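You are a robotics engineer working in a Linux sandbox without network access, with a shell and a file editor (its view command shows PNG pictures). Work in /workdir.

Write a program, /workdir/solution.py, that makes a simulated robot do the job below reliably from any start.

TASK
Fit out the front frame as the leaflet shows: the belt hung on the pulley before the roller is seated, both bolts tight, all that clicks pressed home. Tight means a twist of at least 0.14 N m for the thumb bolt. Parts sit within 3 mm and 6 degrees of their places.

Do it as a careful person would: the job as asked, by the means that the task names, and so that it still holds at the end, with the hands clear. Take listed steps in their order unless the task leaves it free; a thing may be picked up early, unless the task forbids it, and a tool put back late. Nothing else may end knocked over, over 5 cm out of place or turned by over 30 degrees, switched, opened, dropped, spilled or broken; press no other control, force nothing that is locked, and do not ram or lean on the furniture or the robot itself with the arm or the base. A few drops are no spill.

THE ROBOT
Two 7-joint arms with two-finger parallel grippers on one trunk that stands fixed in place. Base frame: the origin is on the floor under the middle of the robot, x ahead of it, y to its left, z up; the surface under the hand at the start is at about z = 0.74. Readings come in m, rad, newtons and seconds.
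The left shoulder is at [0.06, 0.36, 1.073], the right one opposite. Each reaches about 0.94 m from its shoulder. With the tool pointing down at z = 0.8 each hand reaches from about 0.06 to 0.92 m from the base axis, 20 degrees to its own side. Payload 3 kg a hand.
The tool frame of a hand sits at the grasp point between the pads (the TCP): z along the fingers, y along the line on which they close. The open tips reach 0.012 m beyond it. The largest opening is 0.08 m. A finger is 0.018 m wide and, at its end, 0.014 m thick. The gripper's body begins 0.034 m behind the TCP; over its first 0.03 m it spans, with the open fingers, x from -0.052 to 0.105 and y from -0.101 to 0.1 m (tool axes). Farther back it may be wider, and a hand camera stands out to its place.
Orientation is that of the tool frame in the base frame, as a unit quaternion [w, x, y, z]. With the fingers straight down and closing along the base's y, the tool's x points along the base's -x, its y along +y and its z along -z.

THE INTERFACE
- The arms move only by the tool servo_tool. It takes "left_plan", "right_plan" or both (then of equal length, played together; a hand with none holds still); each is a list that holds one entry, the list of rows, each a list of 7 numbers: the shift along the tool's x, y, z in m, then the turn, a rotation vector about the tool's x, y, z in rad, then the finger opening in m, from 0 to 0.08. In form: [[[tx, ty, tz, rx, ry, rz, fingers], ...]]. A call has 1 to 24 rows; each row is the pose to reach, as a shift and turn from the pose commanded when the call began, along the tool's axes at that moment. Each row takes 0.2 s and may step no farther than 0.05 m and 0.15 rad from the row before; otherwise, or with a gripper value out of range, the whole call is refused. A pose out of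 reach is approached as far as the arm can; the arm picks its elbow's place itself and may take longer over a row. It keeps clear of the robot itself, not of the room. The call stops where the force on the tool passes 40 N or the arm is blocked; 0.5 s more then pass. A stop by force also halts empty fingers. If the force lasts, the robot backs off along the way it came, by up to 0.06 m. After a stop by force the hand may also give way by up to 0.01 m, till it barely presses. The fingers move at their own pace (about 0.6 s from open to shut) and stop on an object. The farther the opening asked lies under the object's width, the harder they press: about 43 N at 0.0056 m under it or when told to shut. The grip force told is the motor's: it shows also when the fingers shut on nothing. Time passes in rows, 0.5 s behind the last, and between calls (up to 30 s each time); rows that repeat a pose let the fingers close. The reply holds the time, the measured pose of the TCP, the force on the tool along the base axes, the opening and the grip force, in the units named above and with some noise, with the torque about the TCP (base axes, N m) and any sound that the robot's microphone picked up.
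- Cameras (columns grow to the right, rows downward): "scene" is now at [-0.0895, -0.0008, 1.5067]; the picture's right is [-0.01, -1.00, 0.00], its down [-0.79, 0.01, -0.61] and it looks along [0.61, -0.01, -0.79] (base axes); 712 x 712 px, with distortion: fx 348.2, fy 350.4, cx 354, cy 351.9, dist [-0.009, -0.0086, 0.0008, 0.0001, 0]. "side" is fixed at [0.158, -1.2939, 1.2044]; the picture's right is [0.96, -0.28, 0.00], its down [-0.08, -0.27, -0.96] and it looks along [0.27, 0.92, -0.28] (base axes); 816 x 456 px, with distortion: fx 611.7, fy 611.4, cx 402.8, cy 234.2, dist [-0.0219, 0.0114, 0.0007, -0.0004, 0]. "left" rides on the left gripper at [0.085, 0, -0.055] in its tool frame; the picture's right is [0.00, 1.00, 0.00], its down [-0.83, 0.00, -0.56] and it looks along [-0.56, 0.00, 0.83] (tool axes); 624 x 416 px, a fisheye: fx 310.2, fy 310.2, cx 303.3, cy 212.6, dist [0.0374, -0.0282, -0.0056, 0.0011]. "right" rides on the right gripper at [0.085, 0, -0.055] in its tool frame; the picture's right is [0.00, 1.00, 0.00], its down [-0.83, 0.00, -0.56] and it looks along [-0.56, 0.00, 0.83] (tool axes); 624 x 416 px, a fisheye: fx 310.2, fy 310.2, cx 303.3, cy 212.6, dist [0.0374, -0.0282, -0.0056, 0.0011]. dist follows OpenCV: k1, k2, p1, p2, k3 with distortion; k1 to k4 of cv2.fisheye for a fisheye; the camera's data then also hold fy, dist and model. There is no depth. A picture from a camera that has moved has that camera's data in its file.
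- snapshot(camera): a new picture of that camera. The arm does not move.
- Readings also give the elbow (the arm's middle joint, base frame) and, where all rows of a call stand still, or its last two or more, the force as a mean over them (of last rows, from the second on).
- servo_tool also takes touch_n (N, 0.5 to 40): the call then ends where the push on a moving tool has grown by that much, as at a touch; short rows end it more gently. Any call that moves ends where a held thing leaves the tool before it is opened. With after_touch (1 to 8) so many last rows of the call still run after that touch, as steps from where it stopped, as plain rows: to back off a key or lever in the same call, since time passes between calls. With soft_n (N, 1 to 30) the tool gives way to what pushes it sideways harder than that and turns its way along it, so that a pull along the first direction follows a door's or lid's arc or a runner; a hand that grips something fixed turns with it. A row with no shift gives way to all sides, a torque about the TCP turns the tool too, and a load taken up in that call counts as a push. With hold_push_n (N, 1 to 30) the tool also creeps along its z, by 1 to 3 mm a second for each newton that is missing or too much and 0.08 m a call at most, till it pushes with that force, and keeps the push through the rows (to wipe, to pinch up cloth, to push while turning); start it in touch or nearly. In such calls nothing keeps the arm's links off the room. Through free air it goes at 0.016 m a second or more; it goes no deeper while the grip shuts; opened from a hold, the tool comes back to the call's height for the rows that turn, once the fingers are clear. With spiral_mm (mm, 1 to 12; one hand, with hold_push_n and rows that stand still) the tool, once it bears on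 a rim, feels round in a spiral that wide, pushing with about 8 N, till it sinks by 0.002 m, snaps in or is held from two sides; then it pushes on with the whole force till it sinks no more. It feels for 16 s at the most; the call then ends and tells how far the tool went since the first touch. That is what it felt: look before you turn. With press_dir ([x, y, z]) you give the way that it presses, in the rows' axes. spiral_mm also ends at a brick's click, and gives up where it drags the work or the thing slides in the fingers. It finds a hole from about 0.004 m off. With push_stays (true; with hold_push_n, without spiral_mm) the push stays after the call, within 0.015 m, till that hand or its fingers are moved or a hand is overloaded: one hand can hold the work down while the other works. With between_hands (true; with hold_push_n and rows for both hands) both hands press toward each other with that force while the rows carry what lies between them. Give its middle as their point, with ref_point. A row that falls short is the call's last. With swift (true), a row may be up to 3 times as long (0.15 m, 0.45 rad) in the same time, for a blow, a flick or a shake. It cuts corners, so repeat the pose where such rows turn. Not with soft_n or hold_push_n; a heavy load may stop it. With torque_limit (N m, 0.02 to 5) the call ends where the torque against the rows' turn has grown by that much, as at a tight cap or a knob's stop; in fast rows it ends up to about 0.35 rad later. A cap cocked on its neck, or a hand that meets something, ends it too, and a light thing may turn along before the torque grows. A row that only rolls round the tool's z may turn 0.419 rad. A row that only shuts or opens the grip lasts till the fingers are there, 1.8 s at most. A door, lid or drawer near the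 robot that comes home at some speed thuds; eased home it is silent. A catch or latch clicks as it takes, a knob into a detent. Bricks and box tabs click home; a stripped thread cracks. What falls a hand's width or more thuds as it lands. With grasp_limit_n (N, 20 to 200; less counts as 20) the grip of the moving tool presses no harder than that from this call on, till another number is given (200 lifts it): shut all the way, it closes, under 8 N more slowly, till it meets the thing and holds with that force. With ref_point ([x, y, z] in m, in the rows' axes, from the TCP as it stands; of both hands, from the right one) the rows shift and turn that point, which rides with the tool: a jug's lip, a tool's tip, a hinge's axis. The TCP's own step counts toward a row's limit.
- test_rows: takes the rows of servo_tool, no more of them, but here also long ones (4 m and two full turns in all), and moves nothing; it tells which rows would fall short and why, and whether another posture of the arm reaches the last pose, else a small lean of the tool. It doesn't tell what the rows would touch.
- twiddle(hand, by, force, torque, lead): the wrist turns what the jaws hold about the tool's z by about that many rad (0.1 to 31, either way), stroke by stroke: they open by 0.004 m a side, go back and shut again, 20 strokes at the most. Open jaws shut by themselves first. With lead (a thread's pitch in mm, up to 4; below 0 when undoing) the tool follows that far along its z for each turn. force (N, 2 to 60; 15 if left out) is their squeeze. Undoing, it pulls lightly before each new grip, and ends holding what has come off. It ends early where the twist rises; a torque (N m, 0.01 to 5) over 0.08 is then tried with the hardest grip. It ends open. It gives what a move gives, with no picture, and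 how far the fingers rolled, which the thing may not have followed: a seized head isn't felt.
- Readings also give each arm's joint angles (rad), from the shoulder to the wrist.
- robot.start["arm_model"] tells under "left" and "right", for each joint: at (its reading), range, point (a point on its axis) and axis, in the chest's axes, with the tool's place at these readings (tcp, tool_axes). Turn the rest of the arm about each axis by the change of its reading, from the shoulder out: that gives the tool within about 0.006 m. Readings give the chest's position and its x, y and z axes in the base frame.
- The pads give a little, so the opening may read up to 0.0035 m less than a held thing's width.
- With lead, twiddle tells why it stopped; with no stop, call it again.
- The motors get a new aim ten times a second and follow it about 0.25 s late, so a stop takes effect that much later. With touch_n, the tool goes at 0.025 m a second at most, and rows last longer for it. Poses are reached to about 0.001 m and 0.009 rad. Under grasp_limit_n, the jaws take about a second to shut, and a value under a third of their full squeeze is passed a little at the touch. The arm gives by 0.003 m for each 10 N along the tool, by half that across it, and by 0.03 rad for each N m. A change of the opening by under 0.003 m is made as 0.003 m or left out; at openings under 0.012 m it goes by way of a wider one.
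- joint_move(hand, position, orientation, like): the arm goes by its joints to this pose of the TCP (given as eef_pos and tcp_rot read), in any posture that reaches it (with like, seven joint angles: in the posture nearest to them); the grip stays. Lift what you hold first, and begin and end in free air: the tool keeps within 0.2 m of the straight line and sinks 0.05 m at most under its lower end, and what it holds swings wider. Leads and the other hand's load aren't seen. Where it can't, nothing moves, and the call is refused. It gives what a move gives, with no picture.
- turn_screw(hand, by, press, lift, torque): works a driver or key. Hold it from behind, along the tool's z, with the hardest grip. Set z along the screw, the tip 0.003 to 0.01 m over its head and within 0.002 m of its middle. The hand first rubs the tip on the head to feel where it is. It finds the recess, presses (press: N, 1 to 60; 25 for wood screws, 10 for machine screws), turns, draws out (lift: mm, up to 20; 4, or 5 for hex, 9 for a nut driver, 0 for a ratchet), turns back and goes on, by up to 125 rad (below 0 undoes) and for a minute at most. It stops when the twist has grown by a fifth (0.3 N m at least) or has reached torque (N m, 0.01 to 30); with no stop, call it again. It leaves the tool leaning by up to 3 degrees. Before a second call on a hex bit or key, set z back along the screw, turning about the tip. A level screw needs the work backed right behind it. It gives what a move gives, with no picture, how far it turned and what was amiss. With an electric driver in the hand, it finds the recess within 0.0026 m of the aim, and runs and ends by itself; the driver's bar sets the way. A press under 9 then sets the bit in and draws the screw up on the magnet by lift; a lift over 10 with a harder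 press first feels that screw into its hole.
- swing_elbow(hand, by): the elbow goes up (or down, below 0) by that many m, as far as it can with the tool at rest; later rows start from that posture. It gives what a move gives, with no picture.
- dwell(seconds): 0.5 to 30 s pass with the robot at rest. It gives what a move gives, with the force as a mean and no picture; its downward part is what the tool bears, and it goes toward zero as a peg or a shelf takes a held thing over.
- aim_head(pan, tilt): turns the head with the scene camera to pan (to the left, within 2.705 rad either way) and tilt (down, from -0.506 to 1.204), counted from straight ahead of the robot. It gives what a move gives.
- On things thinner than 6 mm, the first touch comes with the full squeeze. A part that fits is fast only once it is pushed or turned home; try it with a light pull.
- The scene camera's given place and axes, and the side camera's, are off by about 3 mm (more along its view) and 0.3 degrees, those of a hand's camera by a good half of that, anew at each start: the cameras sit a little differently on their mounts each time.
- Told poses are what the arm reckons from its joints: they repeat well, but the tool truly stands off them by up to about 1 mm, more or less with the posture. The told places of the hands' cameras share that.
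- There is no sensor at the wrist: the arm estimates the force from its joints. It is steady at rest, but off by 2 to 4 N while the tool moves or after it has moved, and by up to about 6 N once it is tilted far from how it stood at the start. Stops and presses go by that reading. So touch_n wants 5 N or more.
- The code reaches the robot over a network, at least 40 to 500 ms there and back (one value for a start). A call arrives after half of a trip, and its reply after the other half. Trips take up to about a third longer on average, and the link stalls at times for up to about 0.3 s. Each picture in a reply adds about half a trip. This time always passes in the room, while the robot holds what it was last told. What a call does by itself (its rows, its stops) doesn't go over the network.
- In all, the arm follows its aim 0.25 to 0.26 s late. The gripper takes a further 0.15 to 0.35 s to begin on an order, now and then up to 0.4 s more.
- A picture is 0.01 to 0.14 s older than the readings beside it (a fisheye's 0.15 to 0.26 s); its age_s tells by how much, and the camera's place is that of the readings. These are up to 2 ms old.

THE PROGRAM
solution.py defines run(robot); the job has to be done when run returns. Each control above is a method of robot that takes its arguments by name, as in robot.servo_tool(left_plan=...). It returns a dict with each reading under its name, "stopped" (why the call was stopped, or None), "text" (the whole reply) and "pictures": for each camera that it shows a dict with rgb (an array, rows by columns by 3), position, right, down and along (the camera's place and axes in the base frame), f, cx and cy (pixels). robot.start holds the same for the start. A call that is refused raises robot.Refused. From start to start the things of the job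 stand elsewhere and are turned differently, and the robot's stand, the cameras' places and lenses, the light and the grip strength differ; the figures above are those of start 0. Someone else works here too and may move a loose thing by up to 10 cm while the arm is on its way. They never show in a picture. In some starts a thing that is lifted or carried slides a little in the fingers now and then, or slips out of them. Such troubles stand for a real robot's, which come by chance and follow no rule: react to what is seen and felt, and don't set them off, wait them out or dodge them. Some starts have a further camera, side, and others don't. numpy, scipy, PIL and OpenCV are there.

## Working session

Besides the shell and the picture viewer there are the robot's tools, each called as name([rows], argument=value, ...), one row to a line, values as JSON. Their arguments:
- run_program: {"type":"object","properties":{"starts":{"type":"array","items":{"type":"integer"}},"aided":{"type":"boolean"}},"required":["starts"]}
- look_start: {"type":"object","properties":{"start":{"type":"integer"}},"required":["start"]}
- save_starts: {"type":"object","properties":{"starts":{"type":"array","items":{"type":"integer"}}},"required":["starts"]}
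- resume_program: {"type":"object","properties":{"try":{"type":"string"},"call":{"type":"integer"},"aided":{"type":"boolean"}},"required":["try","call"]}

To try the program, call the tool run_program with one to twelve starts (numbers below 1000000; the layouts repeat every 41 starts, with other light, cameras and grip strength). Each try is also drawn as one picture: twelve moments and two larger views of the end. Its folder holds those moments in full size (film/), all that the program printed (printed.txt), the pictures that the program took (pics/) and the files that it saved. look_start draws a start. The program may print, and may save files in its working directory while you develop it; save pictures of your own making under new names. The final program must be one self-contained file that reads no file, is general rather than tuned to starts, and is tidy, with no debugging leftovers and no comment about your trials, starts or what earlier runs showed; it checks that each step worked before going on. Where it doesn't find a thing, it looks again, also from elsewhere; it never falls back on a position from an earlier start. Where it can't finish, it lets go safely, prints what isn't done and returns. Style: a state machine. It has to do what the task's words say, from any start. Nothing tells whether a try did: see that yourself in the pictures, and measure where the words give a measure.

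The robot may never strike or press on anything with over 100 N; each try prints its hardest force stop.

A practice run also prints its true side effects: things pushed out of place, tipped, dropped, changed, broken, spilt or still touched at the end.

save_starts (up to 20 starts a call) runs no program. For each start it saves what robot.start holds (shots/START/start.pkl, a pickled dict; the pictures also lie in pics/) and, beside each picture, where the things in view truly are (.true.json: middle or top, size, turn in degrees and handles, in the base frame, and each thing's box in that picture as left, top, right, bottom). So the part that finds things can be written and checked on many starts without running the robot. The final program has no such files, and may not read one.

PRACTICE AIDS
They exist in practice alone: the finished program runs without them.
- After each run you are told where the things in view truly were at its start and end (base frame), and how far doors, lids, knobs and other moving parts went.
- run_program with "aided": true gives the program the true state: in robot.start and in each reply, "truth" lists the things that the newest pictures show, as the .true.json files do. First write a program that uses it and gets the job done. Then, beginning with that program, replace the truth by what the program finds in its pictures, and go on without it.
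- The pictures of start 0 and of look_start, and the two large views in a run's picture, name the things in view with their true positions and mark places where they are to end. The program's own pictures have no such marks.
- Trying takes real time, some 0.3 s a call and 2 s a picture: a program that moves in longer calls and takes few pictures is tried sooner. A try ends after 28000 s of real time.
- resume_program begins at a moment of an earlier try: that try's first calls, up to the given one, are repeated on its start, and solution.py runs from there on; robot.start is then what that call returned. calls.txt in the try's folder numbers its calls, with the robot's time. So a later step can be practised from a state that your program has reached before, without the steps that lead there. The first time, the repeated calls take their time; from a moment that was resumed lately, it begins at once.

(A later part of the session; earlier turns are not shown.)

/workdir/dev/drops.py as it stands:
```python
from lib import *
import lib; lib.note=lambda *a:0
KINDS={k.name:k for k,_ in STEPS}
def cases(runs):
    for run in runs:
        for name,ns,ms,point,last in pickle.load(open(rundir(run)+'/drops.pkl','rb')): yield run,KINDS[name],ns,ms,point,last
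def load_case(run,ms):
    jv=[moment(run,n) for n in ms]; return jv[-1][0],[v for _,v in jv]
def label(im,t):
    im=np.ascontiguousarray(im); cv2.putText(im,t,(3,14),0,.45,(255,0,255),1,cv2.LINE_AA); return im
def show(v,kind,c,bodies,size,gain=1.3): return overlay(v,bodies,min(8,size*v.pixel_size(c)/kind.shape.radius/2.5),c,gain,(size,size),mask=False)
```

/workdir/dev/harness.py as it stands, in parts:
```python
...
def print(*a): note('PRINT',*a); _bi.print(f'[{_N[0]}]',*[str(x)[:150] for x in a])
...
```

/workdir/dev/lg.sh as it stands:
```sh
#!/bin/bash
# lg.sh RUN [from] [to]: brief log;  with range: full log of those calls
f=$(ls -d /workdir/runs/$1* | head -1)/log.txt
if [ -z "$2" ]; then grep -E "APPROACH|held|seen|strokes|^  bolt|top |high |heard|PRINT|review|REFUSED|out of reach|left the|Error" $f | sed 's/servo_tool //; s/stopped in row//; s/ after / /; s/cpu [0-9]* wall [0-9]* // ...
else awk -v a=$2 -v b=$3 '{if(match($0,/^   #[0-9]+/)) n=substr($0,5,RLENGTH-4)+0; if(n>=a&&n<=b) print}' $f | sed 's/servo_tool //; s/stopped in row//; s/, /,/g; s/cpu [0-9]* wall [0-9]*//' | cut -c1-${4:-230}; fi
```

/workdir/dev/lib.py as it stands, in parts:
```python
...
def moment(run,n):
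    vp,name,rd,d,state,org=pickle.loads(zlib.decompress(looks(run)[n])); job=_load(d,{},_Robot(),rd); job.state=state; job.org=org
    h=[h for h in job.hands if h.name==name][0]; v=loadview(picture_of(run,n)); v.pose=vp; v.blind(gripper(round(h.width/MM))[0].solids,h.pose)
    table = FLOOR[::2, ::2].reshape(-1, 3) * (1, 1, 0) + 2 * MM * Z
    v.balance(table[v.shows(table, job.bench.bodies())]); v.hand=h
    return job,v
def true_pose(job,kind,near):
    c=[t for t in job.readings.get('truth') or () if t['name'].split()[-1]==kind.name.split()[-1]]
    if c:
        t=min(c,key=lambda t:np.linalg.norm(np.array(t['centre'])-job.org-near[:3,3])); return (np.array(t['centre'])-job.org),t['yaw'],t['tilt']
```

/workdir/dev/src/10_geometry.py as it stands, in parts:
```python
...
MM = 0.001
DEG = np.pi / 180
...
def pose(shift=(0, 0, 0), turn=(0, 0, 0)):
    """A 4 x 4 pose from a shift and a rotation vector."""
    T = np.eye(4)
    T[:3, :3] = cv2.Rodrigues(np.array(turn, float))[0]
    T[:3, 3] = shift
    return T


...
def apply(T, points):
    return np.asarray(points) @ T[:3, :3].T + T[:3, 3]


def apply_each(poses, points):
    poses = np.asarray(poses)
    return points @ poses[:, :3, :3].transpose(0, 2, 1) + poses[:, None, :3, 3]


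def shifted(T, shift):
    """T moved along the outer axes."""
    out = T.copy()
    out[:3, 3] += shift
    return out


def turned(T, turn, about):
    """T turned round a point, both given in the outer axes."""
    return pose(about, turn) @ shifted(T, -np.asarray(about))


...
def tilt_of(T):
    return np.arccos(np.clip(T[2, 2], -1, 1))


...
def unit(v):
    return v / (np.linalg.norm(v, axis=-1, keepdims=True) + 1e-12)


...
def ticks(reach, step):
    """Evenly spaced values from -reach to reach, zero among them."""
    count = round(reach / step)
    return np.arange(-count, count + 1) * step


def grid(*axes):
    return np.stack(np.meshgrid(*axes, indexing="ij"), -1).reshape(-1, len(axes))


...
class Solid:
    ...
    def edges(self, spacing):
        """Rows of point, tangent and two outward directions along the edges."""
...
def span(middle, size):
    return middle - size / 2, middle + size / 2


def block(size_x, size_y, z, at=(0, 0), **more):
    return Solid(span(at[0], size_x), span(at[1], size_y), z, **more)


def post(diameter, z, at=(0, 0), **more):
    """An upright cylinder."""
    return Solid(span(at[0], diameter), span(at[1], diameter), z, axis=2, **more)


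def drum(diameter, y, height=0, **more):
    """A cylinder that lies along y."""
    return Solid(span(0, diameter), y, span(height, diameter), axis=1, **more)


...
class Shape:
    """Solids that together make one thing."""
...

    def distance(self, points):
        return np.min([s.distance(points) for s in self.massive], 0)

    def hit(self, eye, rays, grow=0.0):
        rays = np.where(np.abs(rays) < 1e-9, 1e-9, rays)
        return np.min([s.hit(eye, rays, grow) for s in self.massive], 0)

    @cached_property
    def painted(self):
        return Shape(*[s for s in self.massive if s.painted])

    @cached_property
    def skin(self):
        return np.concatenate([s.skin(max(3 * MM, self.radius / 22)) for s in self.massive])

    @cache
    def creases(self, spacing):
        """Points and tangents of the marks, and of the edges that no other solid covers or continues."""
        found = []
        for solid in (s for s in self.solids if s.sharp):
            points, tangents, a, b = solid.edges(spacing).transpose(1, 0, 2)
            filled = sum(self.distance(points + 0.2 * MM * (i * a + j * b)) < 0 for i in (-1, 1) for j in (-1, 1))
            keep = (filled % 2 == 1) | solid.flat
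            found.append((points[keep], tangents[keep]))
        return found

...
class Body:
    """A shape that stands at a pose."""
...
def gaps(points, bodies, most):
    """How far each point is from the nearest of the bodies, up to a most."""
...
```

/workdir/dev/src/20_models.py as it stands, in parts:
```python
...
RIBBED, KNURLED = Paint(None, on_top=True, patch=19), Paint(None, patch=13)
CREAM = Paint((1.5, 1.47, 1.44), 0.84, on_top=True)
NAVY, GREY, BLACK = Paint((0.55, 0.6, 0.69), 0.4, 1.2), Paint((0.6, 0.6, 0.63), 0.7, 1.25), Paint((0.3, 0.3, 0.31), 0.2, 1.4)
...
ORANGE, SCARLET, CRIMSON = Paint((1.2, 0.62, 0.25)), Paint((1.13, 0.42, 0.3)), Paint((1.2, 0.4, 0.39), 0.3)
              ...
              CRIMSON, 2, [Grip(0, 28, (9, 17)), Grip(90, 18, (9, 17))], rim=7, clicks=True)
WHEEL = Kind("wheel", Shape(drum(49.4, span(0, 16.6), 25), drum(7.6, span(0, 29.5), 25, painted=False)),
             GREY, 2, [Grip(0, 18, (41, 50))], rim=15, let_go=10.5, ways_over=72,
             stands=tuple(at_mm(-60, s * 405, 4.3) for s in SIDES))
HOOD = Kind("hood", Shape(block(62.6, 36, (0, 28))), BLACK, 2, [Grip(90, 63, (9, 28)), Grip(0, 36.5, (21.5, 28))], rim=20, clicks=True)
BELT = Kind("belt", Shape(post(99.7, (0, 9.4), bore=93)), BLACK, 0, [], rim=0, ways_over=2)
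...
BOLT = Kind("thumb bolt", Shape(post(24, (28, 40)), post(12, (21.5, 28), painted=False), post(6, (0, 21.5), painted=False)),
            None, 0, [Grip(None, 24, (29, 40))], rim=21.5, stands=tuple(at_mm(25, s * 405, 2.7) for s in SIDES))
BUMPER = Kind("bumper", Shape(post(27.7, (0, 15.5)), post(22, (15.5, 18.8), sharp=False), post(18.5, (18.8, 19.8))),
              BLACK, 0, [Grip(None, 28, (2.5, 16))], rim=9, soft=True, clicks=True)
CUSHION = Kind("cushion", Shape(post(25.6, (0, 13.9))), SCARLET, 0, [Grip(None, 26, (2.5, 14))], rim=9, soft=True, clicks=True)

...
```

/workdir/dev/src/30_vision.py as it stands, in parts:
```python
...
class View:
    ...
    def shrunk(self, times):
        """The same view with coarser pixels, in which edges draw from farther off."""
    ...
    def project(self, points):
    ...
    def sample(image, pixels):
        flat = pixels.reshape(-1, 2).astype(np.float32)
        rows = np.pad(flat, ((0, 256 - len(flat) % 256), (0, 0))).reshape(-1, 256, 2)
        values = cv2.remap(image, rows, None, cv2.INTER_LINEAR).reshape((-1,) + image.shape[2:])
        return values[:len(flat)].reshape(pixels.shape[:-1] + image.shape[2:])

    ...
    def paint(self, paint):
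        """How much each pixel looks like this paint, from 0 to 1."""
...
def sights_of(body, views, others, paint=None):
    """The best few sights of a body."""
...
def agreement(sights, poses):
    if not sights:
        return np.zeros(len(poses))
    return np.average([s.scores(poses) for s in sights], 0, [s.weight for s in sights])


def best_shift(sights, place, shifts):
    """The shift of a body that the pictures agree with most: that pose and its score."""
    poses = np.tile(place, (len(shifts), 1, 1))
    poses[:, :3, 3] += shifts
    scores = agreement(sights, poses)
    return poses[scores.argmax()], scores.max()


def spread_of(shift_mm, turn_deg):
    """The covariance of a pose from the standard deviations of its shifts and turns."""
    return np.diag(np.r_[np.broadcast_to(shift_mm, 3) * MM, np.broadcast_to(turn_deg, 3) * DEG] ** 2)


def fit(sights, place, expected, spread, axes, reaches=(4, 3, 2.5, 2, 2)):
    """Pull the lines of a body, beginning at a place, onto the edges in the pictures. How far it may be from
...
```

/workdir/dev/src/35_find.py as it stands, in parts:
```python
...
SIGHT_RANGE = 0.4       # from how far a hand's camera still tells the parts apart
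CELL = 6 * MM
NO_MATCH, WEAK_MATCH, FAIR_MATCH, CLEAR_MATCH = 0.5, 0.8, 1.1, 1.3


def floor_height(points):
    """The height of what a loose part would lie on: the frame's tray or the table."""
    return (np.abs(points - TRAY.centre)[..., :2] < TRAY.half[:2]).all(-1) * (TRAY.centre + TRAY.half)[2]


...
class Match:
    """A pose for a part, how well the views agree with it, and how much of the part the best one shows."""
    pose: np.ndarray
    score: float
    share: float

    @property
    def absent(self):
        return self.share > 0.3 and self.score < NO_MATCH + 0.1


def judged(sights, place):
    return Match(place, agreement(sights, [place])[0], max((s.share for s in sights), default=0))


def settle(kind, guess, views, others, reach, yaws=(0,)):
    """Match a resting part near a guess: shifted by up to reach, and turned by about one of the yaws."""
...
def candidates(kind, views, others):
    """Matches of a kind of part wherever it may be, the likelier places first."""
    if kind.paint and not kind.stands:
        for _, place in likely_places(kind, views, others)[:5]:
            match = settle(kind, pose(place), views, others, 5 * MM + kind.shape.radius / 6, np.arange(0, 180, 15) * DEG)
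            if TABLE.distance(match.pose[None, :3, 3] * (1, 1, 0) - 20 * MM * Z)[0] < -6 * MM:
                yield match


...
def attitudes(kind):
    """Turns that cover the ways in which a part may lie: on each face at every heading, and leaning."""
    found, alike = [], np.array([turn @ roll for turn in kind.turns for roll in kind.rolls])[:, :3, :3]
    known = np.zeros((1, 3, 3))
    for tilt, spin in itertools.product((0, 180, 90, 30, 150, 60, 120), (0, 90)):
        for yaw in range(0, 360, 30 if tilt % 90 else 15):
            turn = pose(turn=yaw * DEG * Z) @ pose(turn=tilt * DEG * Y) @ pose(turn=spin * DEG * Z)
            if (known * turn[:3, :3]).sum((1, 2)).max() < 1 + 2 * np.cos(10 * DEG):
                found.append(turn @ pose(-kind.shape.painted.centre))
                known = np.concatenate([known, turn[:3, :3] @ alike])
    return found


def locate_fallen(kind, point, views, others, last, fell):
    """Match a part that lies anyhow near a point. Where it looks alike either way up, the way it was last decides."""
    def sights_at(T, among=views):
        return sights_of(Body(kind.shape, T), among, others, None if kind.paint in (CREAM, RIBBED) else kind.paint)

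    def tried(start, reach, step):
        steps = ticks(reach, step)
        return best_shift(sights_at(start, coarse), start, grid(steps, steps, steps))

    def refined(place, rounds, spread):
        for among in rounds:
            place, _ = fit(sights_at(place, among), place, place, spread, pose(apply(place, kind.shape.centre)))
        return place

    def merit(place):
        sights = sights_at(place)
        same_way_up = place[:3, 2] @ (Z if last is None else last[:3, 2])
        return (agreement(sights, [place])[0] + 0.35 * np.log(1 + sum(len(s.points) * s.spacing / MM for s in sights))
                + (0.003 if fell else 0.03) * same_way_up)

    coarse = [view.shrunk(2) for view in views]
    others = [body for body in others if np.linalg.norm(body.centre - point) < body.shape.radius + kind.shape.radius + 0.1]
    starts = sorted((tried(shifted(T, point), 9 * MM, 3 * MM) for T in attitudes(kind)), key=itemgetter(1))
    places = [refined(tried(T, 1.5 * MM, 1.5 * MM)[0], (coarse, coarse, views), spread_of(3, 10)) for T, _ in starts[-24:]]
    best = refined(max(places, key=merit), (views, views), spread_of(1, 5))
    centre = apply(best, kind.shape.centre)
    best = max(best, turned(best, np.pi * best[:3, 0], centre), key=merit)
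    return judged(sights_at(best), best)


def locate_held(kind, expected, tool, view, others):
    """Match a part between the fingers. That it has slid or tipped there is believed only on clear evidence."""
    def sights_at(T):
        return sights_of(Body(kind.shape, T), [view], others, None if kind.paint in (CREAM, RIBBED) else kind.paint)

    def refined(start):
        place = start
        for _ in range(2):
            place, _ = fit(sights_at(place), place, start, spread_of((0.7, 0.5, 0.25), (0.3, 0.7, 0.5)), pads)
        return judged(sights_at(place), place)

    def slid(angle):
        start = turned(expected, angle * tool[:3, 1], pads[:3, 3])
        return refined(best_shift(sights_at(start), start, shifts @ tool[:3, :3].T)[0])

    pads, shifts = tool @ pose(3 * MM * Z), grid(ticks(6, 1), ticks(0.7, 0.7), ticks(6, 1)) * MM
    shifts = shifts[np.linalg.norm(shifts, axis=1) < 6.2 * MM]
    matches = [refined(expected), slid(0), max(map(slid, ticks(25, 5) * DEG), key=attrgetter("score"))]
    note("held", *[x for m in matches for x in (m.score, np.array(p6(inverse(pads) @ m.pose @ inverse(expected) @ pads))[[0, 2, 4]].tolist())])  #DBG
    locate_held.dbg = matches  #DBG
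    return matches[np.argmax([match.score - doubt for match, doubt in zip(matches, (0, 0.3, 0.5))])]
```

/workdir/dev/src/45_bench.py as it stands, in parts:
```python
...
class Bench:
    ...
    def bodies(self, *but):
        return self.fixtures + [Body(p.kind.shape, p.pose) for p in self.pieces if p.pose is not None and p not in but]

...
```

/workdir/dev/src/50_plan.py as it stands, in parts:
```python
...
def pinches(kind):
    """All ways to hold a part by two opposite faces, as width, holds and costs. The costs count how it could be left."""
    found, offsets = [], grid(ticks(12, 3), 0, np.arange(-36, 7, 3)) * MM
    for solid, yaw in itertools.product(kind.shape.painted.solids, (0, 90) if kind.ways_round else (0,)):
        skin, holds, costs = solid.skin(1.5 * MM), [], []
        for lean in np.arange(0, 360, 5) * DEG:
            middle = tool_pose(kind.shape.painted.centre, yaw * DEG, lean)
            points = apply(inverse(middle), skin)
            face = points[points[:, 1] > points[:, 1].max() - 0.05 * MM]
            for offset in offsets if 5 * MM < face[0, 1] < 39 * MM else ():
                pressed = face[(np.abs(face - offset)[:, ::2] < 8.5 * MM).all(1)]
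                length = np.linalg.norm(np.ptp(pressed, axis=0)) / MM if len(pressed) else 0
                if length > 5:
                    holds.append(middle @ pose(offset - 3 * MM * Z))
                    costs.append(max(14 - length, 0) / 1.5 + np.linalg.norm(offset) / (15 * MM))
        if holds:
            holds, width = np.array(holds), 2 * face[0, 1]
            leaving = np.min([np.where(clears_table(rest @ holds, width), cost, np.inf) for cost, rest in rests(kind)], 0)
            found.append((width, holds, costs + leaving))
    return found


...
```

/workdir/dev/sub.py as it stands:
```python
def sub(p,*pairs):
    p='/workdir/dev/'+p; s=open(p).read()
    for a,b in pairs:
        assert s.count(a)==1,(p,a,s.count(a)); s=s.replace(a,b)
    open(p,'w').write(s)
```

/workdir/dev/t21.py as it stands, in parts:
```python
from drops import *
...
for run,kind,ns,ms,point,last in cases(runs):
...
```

View /tmp/ostart18.png

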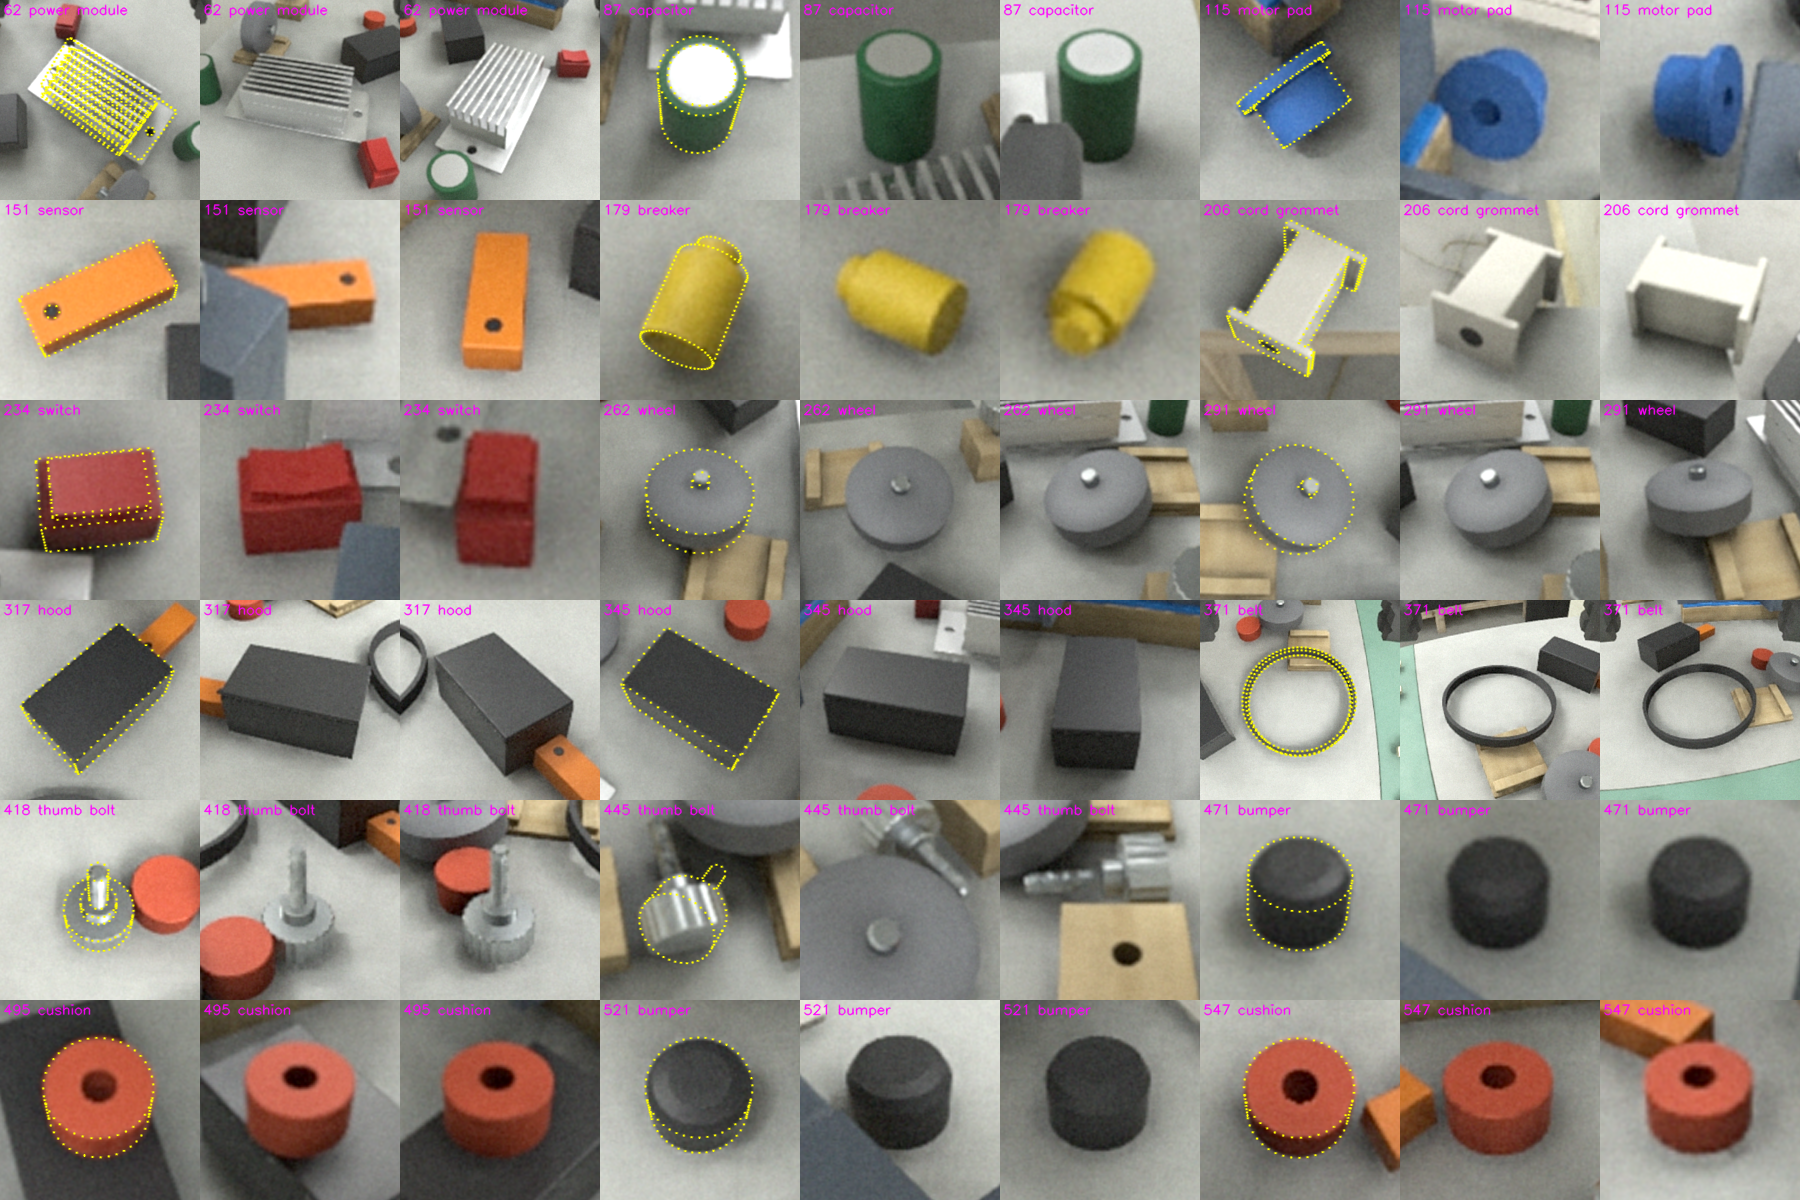

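View /tmp/ostart3.png

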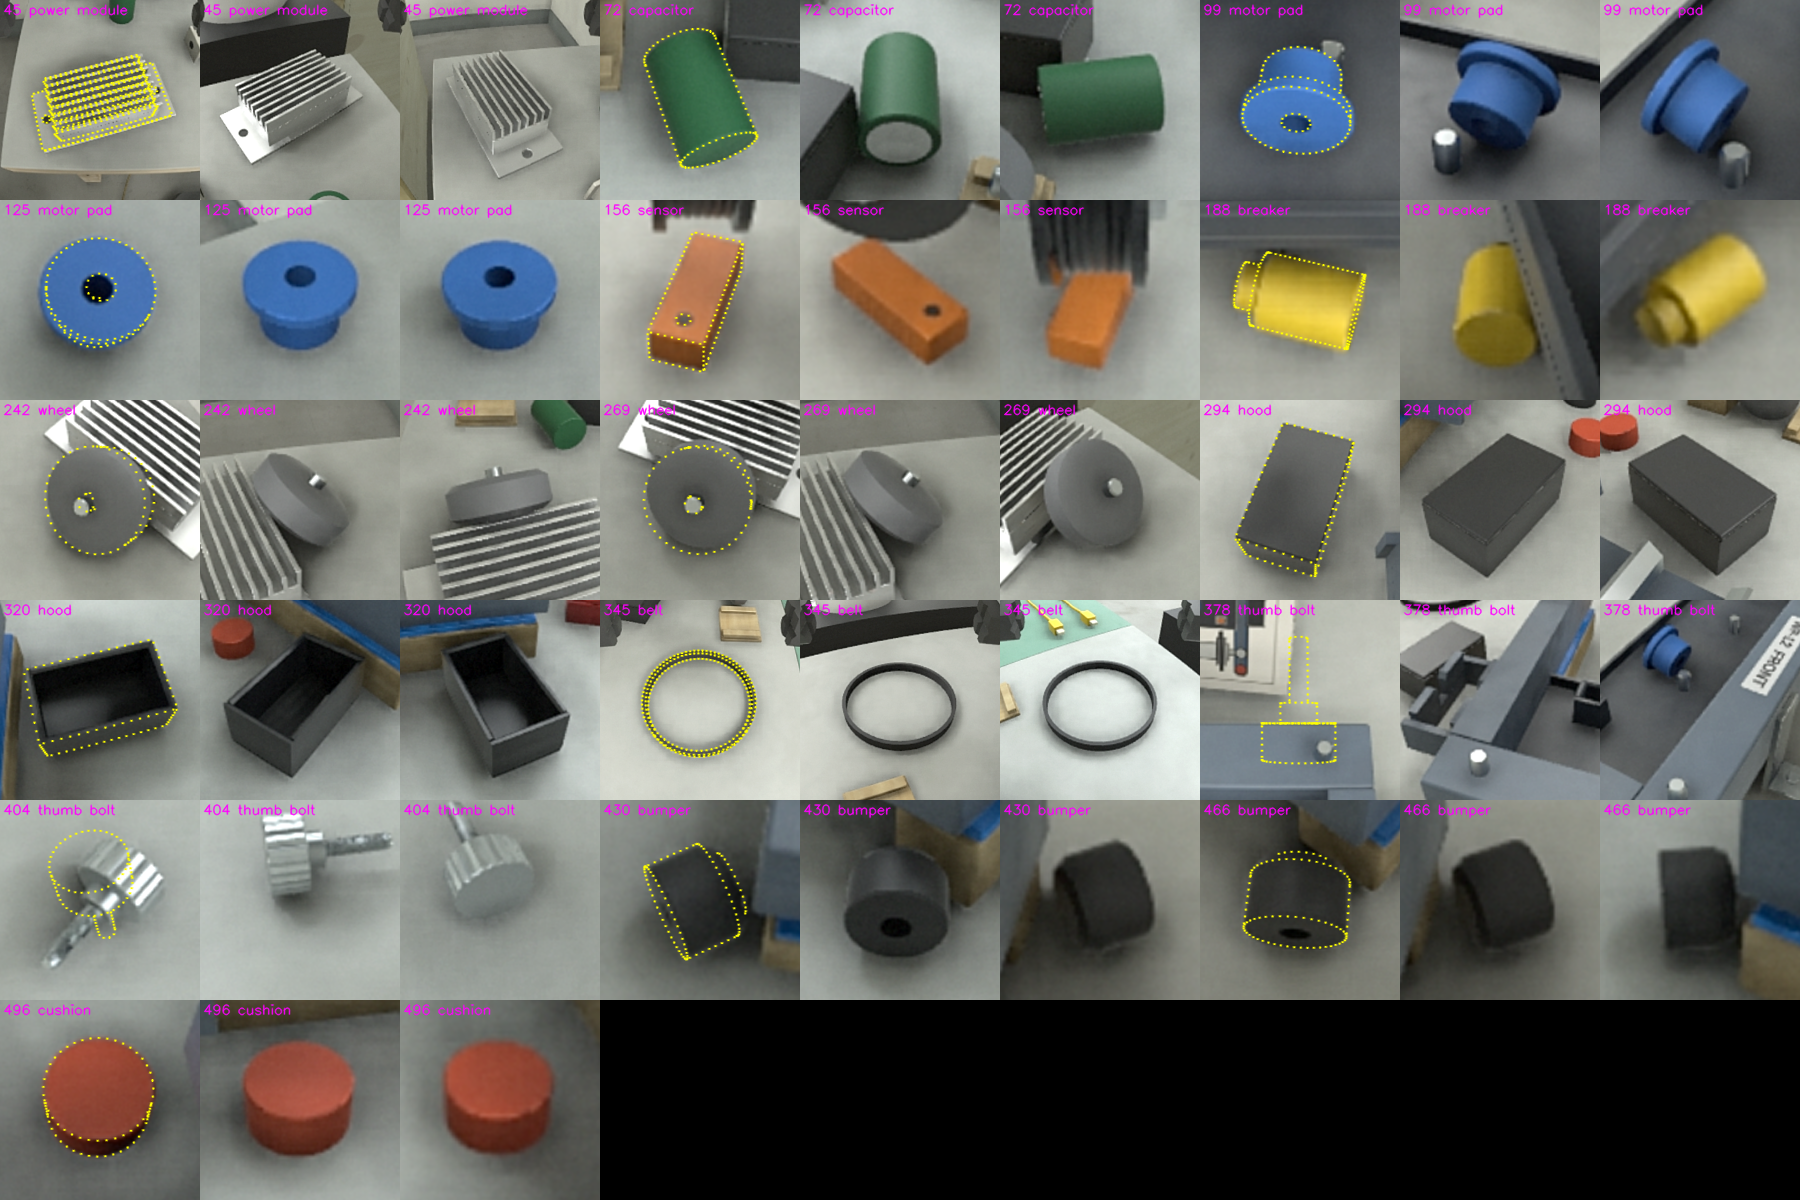

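```bash
cd /workdir/dev; export OMP_NUM_THREADS=1; cat > t22.py <<'EOF'
from drops import *
def scan(run,m0,make,vals):
    run,kind,ns,ms,point,last=[c for c in cases([run]) if c[3][0]==m0][0]
    job,views=load_case(run,ms); oth=job.bench.bodies(); P=locate_fallen(kind,point,views,oth,last,True).pose
    if kind in(HOOD,CUSHION): P=turned(P,np.pi*P[:3,0],apply(P,kind.shape.centre)) if P[2,2]>0 else P
    out=[]
    for v in vals:
        sh=make(v); T=P
        for _ in range(2): s=sights_of(Body(sh,T),views,oth); T,_=fit(s,T,T,spread_of(1,5),pose(apply(T,sh.centre)))
        out.append((v,round(float(agreement(s,[T])[0]),2),round(float(apply(T,sh.centre)[2]/MM),1),round(float(np.arccos(abs(T[2,1]))/DEG))))
    print(kind.name,out)
for r,m in (('019_start18',262),('019_start3',242)):
    scan(r,m,lambda w:Shape(drum(49.6,span(0,w),25),drum(7.6,span(0,29.5),25)),[11,12,13,14,15,16.6])
    scan(r,m,lambda w:Shape(drum(49.6,span(0,13),25),drum(20,span(0,18),25,sharp=False),drum(7.6,span(0,w),25)),[26,28,29.5,31,33])
scan('019_start18',547,lambda d:Shape(post(25.6,(0,13.9)),post(d,(0,0))),[7,7.5,8,8.5,9])
scan('019_start3',430,lambda d:Shape(*BUMPER.shape.solids,post(d,(0,0))),[7,7.5,8,8.5,9,9.5])
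scan('019_start3',320,lambda t:Shape(block(62.6,36,(0,28)),block(62.6-2*t,36-2*t,(0,0))),[1.5,2,2.5,3])
EOF
python t22.py; grep -h -B1 -A0 "== CARRY wheel" ../runs/019*/log.txt ../runs/018*/log.txt| grep -o "w=[0-9.]*" | tr '\n' ' '; grep -A12 "== GRASP motor pad" ../runs/019_start18/log.txt | cut -c1-200 | sed -n 12,24p; ./lg.sh 019_start18 118 127 220 | grep -v review
```

```text
wheel [(11, 1.63, 15.2, 18), (12, 1.66, 14.8, 18), (13, 1.63, 14.5, 18), (14, 1.57, 14.1, 18), (15, 1.52, 13.6, 18), (16.6, 1.48, 12.8, 18)]
wheel [(26, 1.61, 14.6, 18), (28, 1.65, 14.6, 18), (29.5, 1.65, 14.5, 18), (31, 1.64, 14.5, 18), (33, 1.6, 14.6, 18)]
wheel [(11, 0.89, 22.0, 37), (12, 0.9, 22.0, 38), (13, 0.99, 23.1, 37), (14, 0.98, 22.7, 35), (15, 0.97, 22.5, 35), (16.6, 0.98, 22.0, 37)]
wheel [(26, 1.03, 23.3, 36), (28, 1.05, 23.1, 37), (29.5, 0.96, 22.2, 39), (31, 0.93, 21.9, 40), (33, 0.91, 21.9, 40)]
cushion [(7, 2.22, 6.9, 89), (7.5, 2.23, 6.9, 89), (8, 2.23, 7.0, 89), (8.5, 2.24, 7.0, 89), (9, 2.24, 6.9, 89)]
bumper [(7, 1.44, 14.2, 86), (7.5, 1.46, 14.1, 86), (8, 1.45, 14.1, 86), (8.5, 1.45, 14.1, 86), (9, 1.44, 14.1, 86), (9.5, 1.44, 14.2, 86)]
hood [(1.5, 1.87, 14.2, 90), (2, 1.78, 14.5, 89), (2.5, 1.67, 14.4, 89), (3, 1.72, 14.0, 88)]
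w=16.9 w=16.7 w=16.7 w=16.8 w=16.8 w=16.9 w=16.9 w=17.0 w=16.8 w=16.8 w=16.9 w=17.2 w=16.8 w=16.8 w=16.7 w=17.0 w=16.7 w=16.8 w=16.8 w=16.9 w=16.8 w=16.8 w=16.9 w=17.0       TRUE motor pad [201.0, 409.0, 9.0] yaw -86.00 tilt 0 [0.74, 0.758]
      TRUE motor pad [130.0, -230.0, 14.0] yaw -90.00 tilt 106 [0.733, 0.774]
--
== GRASP motor pad after #125 try 17 cpu 65 wall 244
   #126 servo_tool left rows=20 touch_n=8 t=293 p=[200.8, 409.7, 22.2] F=[-1, 1, 2] w=35.7 g=0 
   #127 servo_tool left rows=6 t=295 p=[200.8, 409.7, 22.2] F=[-1, 1, 2] w=20.7 g=0 
PRINT motor pad the fingers closed to 21 mm
   #128 servo_tool left rows=6 t=297 p=[200.8, 409.7, 22.3] F=[-1, 1, 2] w=30.7 g=0 
== CHOOSE sensor after #128 try 16 cpu 65 wall 248
   #129 servo_tool left rows=11 t=300 p=[200.4, 410.1, 92.7] F=[-1, 2, 0] w=30.7 g=0 
   #130 servo_tool left rows=18 t=305 p=[-199.9, 655.8, 352.5] F=[0, 0, 1] w=30.7 g=0 
   #131 test_rows right rows=10 every row is in reach
== APPROACH sensor after #131 try 17 cpu 66 wall 252 | right cost 3.81 piece [-124.3, -274.2, -0.0, -0.0, 0.0, 161.1] hold [-0.0, -1.0, 35.4, 15.7, -15.7, 89.0] open 24.00 way 2 
   #118 snapshot right  
      TRUE motor pad [201.0,409.0,9.0] yaw -86.00 tilt 0 [0.74,0.758]
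      TRUE motor pad [130.0,-230.0,14.0] yaw -90.00 tilt 106 [0.733,0.774]
   #119 test_rows right rows=6 every row is in reach
   #120 right rows=18 t=272 p=[126.7,-223.1,140.0] F=[1,-1,0] w=79.9 g=0 
   #121 snapshot right  
      TRUE motor pad [201.0,409.0,9.0] yaw -86.00 tilt 0 [0.74,0.758]
      TRUE motor pad [130.0,-230.0,14.0] yaw -90.00 tilt 106 [0.733,0.774]
  examined motor pad [121.1,-230.5,16.8,3.1,107.9,-0.6] centre [ 130. -231.   14.] tilt 107.95 1.63 1.00
== CHOOSE motor pad after #121 try 16 
   #122 right rows=19 t=283 p=[-201.3,-625.4,350.8] F=[3,0,0] w=79.9 g=0 
   #123 test_rows left rows=11 every row is in reach
== APPROACH motor pad after #123 try 17  | left cost 4.76 piece [200.9,409.1,-0.0,0.0,0.0,-0.0] hold [-1.4,0.0,22.3,0.0,-28.0,0.0] open 36.00 way 2 
   #124 left rows=18 t=288 p=[199.8,408.5,92.3] F=[-1,2,1] w=79.9 g=0 
   #125 snapshot left  
      TRUE motor pad [201.0,409.0,9.0] yaw -86.00 tilt 0 [0.74,0.758]
      TRUE motor pad [130.0,-230.0,14.0] yaw -90.00 tilt 106 [0.733,0.774]
  registered [0.0,0.0,-0.0,0.0,0.0,0.0] score 0.00 points 0
  seen [0.7,0.7,0.1,0.0,-0.0,0.0] 1.65 1.00
== GRASP motor pad after #125 try 17 
   #126 left rows=20 touch_n=8 t=293 p=[200.8,409.7,22.2] F=[-1,1,2] w=35.7 g=0 
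   #127 left rows=6 t=295 p=[200.8,409.7,22.2] F=[-1,1,2] w=20.7 g=0 
PRINT motor pad the fingers closed to 21 mm
```

```bash
cd /workdir/dev; export OMP_NUM_THREADS=1; python - <<'EOF'
from sub import sub
sub('src/20_models.py',
('''Shape(drum(49.4, span(0, 16.6), 25), drum(7.6, span(0, 29.5), 25, painted=False)),
''','''Shape(drum(49.6, span(0, 12.4), 25, painted=False), drum(45, span(0, 16.6), 25, sharp=False),
                            drum(7.6, span(0, 29.5), 25, painted=False)),
'''),
('''Shape(block(62.6, 36, (0, 28))), BLACK, 2,''','''Shape(block(62.6, 36, (0, 28)), block(59.4, 32.8, (0, 0))),
            BLACK, 2,'''),
('''Shape(post(27.7, (0, 15.5)), post(22, (15.5, 18.8), sharp=False), post(18.5, (18.8, 19.8))),''','''Shape(post(27.7, (0, 15.5)), post(22, (15.5, 18.8), sharp=False), post(18.5, (18.8, 19.8)),
                              post(8, (0, 0))),'''),
('''Shape(post(25.6, (0, 13.9))), SCARLET''','''Shape(post(25.6, (0, 13.9)), post(8.4, (0, 0))),
               SCARLET'''))
sub('src/50_plan.py',
('''                pressed = face[(np.abs(face - offset)[:, ::2] < 8.5 * MM).all(1)]
                length = np.linalg.norm(np.ptp(pressed, axis=0)) / MM if len(pressed) else 0
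''','''                depths = 9 - np.abs(face - offset)[:, ::2].max(1) / MM
                length = np.linalg.norm(np.ptp(face[depths > 0.5], axis=0)) / MM if depths.max() > 1.5 else 0
'''),
('''costs.append(max(14 - length, 0) / 1.5 + np''','''costs.append(max(14 - length, 0) / 1.5 + max(5 - depths.max(), 0) + np'''))
s=open('src/35_find.py').read()
a=s.index('def locate_fallen'); b=s.index('def locate_held')
s=s[:a]+'''def locate_fallen(kind, point, views, others, last, fell):
    """Match a part that rests anyhow near a point. Where it looks alike either way up, the way it was last decides."""
    def sights_at(T, among=views):
        return sights_of(Body(kind.shape, T), among, others, kind.colour)

    def unsupported(poses):
        return np.abs(gaps(apply_each(poses, kind.shape.rims), others, 20 * MM).min(1))

    def tried(start):
        resting_shifts = shifts[unsupported([shifted(start, shift) for shift in shifts]) < 2.5 * MM]
        return best_shift(sights_at(start, coarse), start, resting_shifts) if len(resting_shifts) else (start, 0)

    def refined(place, rounds, spread):
        for among in rounds:
            place, _ = fit(sights_at(place, among), place, place, spread, pose(apply(place, kind.shape.centre)))
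        return place

    def merit(place):
        sights, same_way_up = sights_at(place), place[:3, 2] @ (Z if last is None else last[:3, 2])
        length = sum(len(sight.points) * sight.spacing / MM for sight in sights)
        return (agreement(sights, [place])[0] + 0.35 * np.log(1 + length) + (0.003 if fell else 0.03) * same_way_up
                - 0.1 * max(unsupported([place])[0] / MM - 1.5, 0))

    coarse, shifts = [view.shrunk(3) for view in views], grid(ticks(12, 3), ticks(12, 3), ticks(15, 3)) * MM
    others = [body for body in others if np.linalg.norm(body.centre - point) < body.shape.radius + kind.shape.radius + 0.1]
    starts = sorted((tried(shifted(T, point)) for T in attitudes(kind)), key=itemgetter(1))
    places = [refined(T, (coarse, coarse, views), spread_of(3, 10)) for T, _ in starts[-24:]]
    upright = settle(kind, pose(point * (1, 1, 0) + floor_height(point) * Z), views, others, 12 * MM, HEADINGS).pose
    best = refined(max(upright, *places, key=merit), (views, views), spread_of(1, 5))
    best = max(best, turned(best, np.pi * best[:3, 0], apply(best, kind.shape.centre)), key=merit)
    best = upright if tilt_of(best) < 20 * DEG and merit(upright) > merit(best) - 0.1 else best
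    return judged(sights_at(best), min((best @ roll for roll in kind.rolls), key=tilt_of))


'''+s[b:]
s=s.replace('turn @ pose(-kind.shape.painted.centre)','turn @ pose(-kind.shape.centre)')
s=s.replace('kind.shape.radius / 6, np.arange(0, 180, 15) * DEG)','kind.shape.radius / 6, HEADINGS)').replace('CELL = 6 * MM\n','CELL = 6 * MM\nHEADINGS = np.arange(0, 180, 15) * DEG\n')
s=s.replace('None if kind.paint in (CREAM, RIBBED) else kind.paint)','kind.colour)')
open('src/35_find.py','w').write(s)
sub('src/20_models.py',('''    @cached_property
    def turns(self):''','''    @property
    def colour(self):
        """Its paint, if that shows on all its faces."""
        return None if self.paint and self.paint.on_top else self.paint

    @cached_property
    def turns(self):'''))
sub('src/10_geometry.py',('''    @cache
    def creases''','''    @cached_property
    def rims(self):
        return np.concatenate([s.edges(self.radius / 3)[:, 0] for s in self.massive])

    @cache
    def creases'''))
EOF
python t21.py 019_start3 > /tmp/a.txt & python t21.py 019_start18; wait; cat /tmp/a.txt
```

```text
start18 62 power module [-114.  346.   15.] foot -0.2 tilt 0 score 1.81 share 1.00 11s ('err', [1.0, -1.0, -0.0], 'true tilt', 0)
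start18 87 capacitor [-115.  419.   18.] foot -0.3 tilt 0 score 1.62 share 1.00 4s ('err', [0.0, -0.0, -0.0], 'true tilt', 0)
start18 115 motor pad [ 130. -231.   14.] foot 0.0 tilt 108 score 1.61 share 1.00 7s ('err', [-0.0, -1.0, 0.0], 'true tilt', 106)
start18 151 sensor [ -94. -272.    6.] foot -0.4 tilt 90 score 1.82 share 1.00 11s None
start18 179 breaker [-65. 136.   8.] foot 0.4 tilt 90 score 1.58 share 1.00 7s None
start18 206 cord grommet [-257.  325.   11.] foot -0.5 tilt 180 score 1.81 share 1.00 6s ('err', [1.0, -1.0, -0.0], 'true tilt', 180)
start18 234 switch [-133.  277.   10.] foot 0.0 tilt 0 score 1.45 share 1.00 11s None
start18 262 wheel [-37. 372.  15.] foot -0.4 tilt 72 score 0.88 share 1.00 5s ('err', [0.0, -0.0, -0.0], 'true tilt', 102)
start18 291 wheel [-37. 372.  15.] foot -0.2 tilt 72 score 0.75 share 0.82 5s ('err', [0.0, -0.0, -0.0], 'true tilt', 102)
start18 317 hood [-136. -306.   14.] foot -0.4 tilt 0 score 1.79 share 1.00 8s ('err', [0.0, 0.0, -0.0], 'true tilt', 0)
start18 345 hood [-24. 292.  14.] foot -0.4 tilt 179 score 1.37 share 1.00 10s ('err', [-0.0, -0.0, 0.0], 'true tilt', 0)
start18 371 belt [-116. -394.    9.] foot 0.3 tilt 5 score 1.57 share 1.00 3s ('err', [1.0, -0.0, 0.0], 'true tilt', 5)
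start18 418 thumb bolt [ -48. -320.   20.] foot -0.2 tilt 179 score 1.15 share 1.00 3s ('err', [-73.0, -725.0, -3.0], 'true tilt', 0)
start18 445 thumb bolt [ -7. 398.  12.] foot 0.5 tilt 90 score 1.23 share 1.00 4s ('err', [-0.0, 0.0, -1.0], 'true tilt', 90)
start18 471 bumper [179. 213.  10.] foot 0.3 tilt 0 score 1.53 share 1.00 6s ('err', [1.0, 0.0, 0.0], 'true tilt', 0)
start18 495 cushion [-18. 291.  35.] foot 28.0 tilt 180 score 1.78 share 1.00 6s ('err', [-0.0, -0.0, 0.0], 'true tilt', 180)
start18 521 bumper [ 129. -263.   10.] foot 0.2 tilt 0 score 1.49 share 1.00 7s ('err', [-0.0, -1.0, 0.0], 'true tilt', 0)
start18 547 cushion [ -58. -267.    7.] foot -0.2 tilt 179 score 1.77 share 1.00 5s ('err', [0.0, 0.0, -0.0], 'true tilt', 180)
start3 45 power module [-212.  383.   15.] foot -0.0 tilt 0 score 1.98 share 1.00 9s ('err', [-0.0, 1.0, 0.0], 'true tilt', 0)
start3 72 capacitor [-91. 356.  12.] foot -0.3 tilt 89 score 1.53 share 1.00 4s ('err', [1.0, -0.0, 0.0], 'true tilt', 90)
start3 99 motor pad [  31. -100.   48.] foot 34.6 tilt 107 score 1.55 share 1.00 8s ('err', [-1.0, -0.0, 0.0], 'true tilt', 106)
start3 125 motor pad [101. 416.   9.] foot -0.2 tilt 176 score 1.64 share 1.00 4s ('err', [-0.0, -0.0, 0.0], 'true tilt', 180)
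start3 156 sensor [-179. -165.    6.] foot -0.8 tilt 89 score 1.54 share 1.00 12s None
start3 188 breaker [  -4. -122.    8.] foot 0.2 tilt 89 score 1.59 share 1.00 7s None
start3 242 wheel [-174.  396.   23.] foot 0.3 tilt 43 score 1.17 share 1.00 5s ('err', [-1.0, 0.0, 1.0], 'true tilt', 48)
start3 269 wheel [-173.  396.   22.] foot 0.2 tilt 44 score 1.03 share 0.78 5s ('err', [-0.0, 0.0, 0.0], 'true tilt', 48)
start3 294 hood [ -22. -292.   13.] foot -0.8 tilt 180 score 1.66 share 1.00 10s ('err', [-0.0, 0.0, -1.0], 'true tilt', 0)
start3 320 hood [-81. 266.  13.] foot -2.9 tilt 176 score 1.45 share 0.97 11s ('err', [1.0, 0.0, -1.0], 'true tilt', 180)
start3 345 belt [-152. -362.    5.] foot -0.2 tilt 0 score 1.87 share 1.00 3s ('err', [-0.0, 0.0, 1.0], 'true tilt', 0)
start3 378 thumb bolt [  94. -168.   88.] foot 69.4 tilt 30 score 0.39 share 1.00 3s ('err', [69.0, -573.0, 65.0], 'true tilt', 0)
start3 404 thumb bolt [200. 383.  10.] foot -1.9 tilt 89 score 0.70 share 1.00 2s ('err', [6.0, 1.0, -3.0], 'true tilt', 90)
start3 430 bumper [129. 212.  14.] foot 0.2 tilt 91 score 1.34 share 1.00 7s ('err', [-1.0, 0.0, 0.0], 'true tilt', 90)
start3 466 bumper [130. 212.  14.] foot -0.3 tilt 89 score 1.27 share 0.51 8s ('err', [-0.0, 0.0, -0.0], 'true tilt', 90)
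start3 496 cushion [-11. 260.   7.] foot -0.0 tilt 0 score 1.85 share 1.00 6s ('err', [-1.0, -0.0, -0.0], 'true tilt', 0)
```

```bash
cd /workdir/dev; export OMP_NUM_THREADS=1; cat > t22.py <<'EOF'
from drops import *
for run,kind,ns,ms,point,last in cases(['019_start18','019_start3']):
    if kind not in(HOOD,WHEEL) and ms[0]!=404: continue
    job,views=load_case(run,ms); oth=job.bench.bodies(); P=locate_fallen(kind,point,views,oth,last,True).pose; tr=true_pose(job,kind,pose(point))
    print(run,ms[0],kind.name,tr[2])
    if kind is BOLT:
        for n in ms: print(true_pose(moment(run,n)[0],kind,pose(point))[0]/MM,true_pose(moment(run,n)[0],kind,pose(point))[1:])
    if kind is WHEEL:
        for s in sights_of(Body(kind.shape,P),views,oth,GREY): c=s.view.sample(s.view.shades,s.view.project(apply(P,s.inside))); print(np.percentile(c,[10,50,90],axis=0).round(2).tolist().__repr__()[:0],np.percentile(c.mean(1),[10,50,90]),np.median(c/c.mean(1,keepdims=True),0),np.percentile(s.view.sample(s.view.shades,s.view.project(apply(P,s.around))).mean(1),[10,50,90]))
    if kind is HOOD:
        if (P[2,2]>0)!=(tr[2]<90): P=turned(P,np.pi*P[:3,0],apply(P,kind.shape.centre))
        for ax in range(3):
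          for sg in(-1,1):
            a=[ticks(.8,.1)]*3; a[ax]=sg*1.02; pts=apply(P,grid(*a)*kind.shape.solids[0].half+kind.shape.centre); o=[]
            for v in views:
                if unit(v.eye-pts.mean(0))@P[:3,ax]*sg>.2: c=v.sample(v.shades,v.project(pts)).mean(1); o.append(np.percentile(c,[10,50,90]))
            if o: print('  ','xyz'[ax],sg,*o)
EOF
python t22.py
```

```text
019_start18 262 wheel 102
 [0.57 0.9  1.02] [0.97 0.98 1.05] [0.37 0.81 1.07]
 [0.39 0.94 1.05] [0.97 0.98 1.04] [0.29 0.54 1.03]
 [0.76 0.83 0.96] [0.97 0.98 1.04] [0.79 0.93 1.06]
019_start18 291 wheel 102
 [0.78 0.9  1.01] [0.97 0.98 1.05] [0.27 0.71 1.02]
 [0.82 0.94 1.06] [0.97 0.97 1.05] [0.62 0.93 1.04]
 [0.69 0.84 0.99] [0.98 0.98 1.04] [0.28 0.89 1.03]
019_start18 317 hood 0
   x 1 [0.09 0.13 0.41]
   y -1 [0.32 0.38 0.42]
   y 1 [0.17 0.2  0.22]
   z 1 [0.25 0.27 0.31] [0.31 0.33 0.35] [0.33 0.36 0.42]
019_start18 345 hood 0
   x -1 [0.11 0.14 0.16]
   y -1 [0.5  0.53 0.57]
   y 1 [0.12 0.15 0.17]
   z 1 [0.34 0.36 0.42] [0.41 0.47 0.59] [0.52 0.56 0.62]
019_start3 242 wheel 48
 [0.53 0.73 0.9 ] [0.98 0.98 1.04] [0.72 1.02 1.12]
 [0.6  0.69 0.96] [0.98 0.98 1.04] [0.25 0.74 1.02]
 [0.5  0.57 0.65] [0.99 0.99 1.02] [0.42 0.72 1.16]
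019_start3 269 wheel 48
 [0.52 0.57 0.62] [0.99 0.99 1.02] [0.39 0.59 0.82]
 [0.55 0.59 0.76] [0.99 0.99 1.03] [0.39 0.75 1.02]
 [0.46 0.51 0.6 ] [0.99 0.99 1.02] [0.31 0.62 1.03]
019_start3 294 hood 0
   x -1 [0.33 0.38 0.41] [0.33 0.36 0.38]
   y -1 [0.36 0.41 0.42]
   y 1 [0.19 0.22 0.26]
   z 1 [0.33 0.45 0.55] [0.34 0.36 0.39] [0.35 0.37 0.37]
019_start3 320 hood 180
   x -1 [0.24 0.27 0.29] [0.21 0.25 0.27]
   y -1 [0.25 0.3  0.33]
   y 1 [0.35 0.42 0.44]
   z -1 [0.02 0.05 0.31] [0.01 0.05 0.14] [0.01 0.03 0.26]
019_start3 404 thumb bolt 90
[194. 382.  13.] (-170.0, 90)
[194. 382.  13.] (-170.0, 90)
[194. 382.  13.] (-170.0, 90)
```

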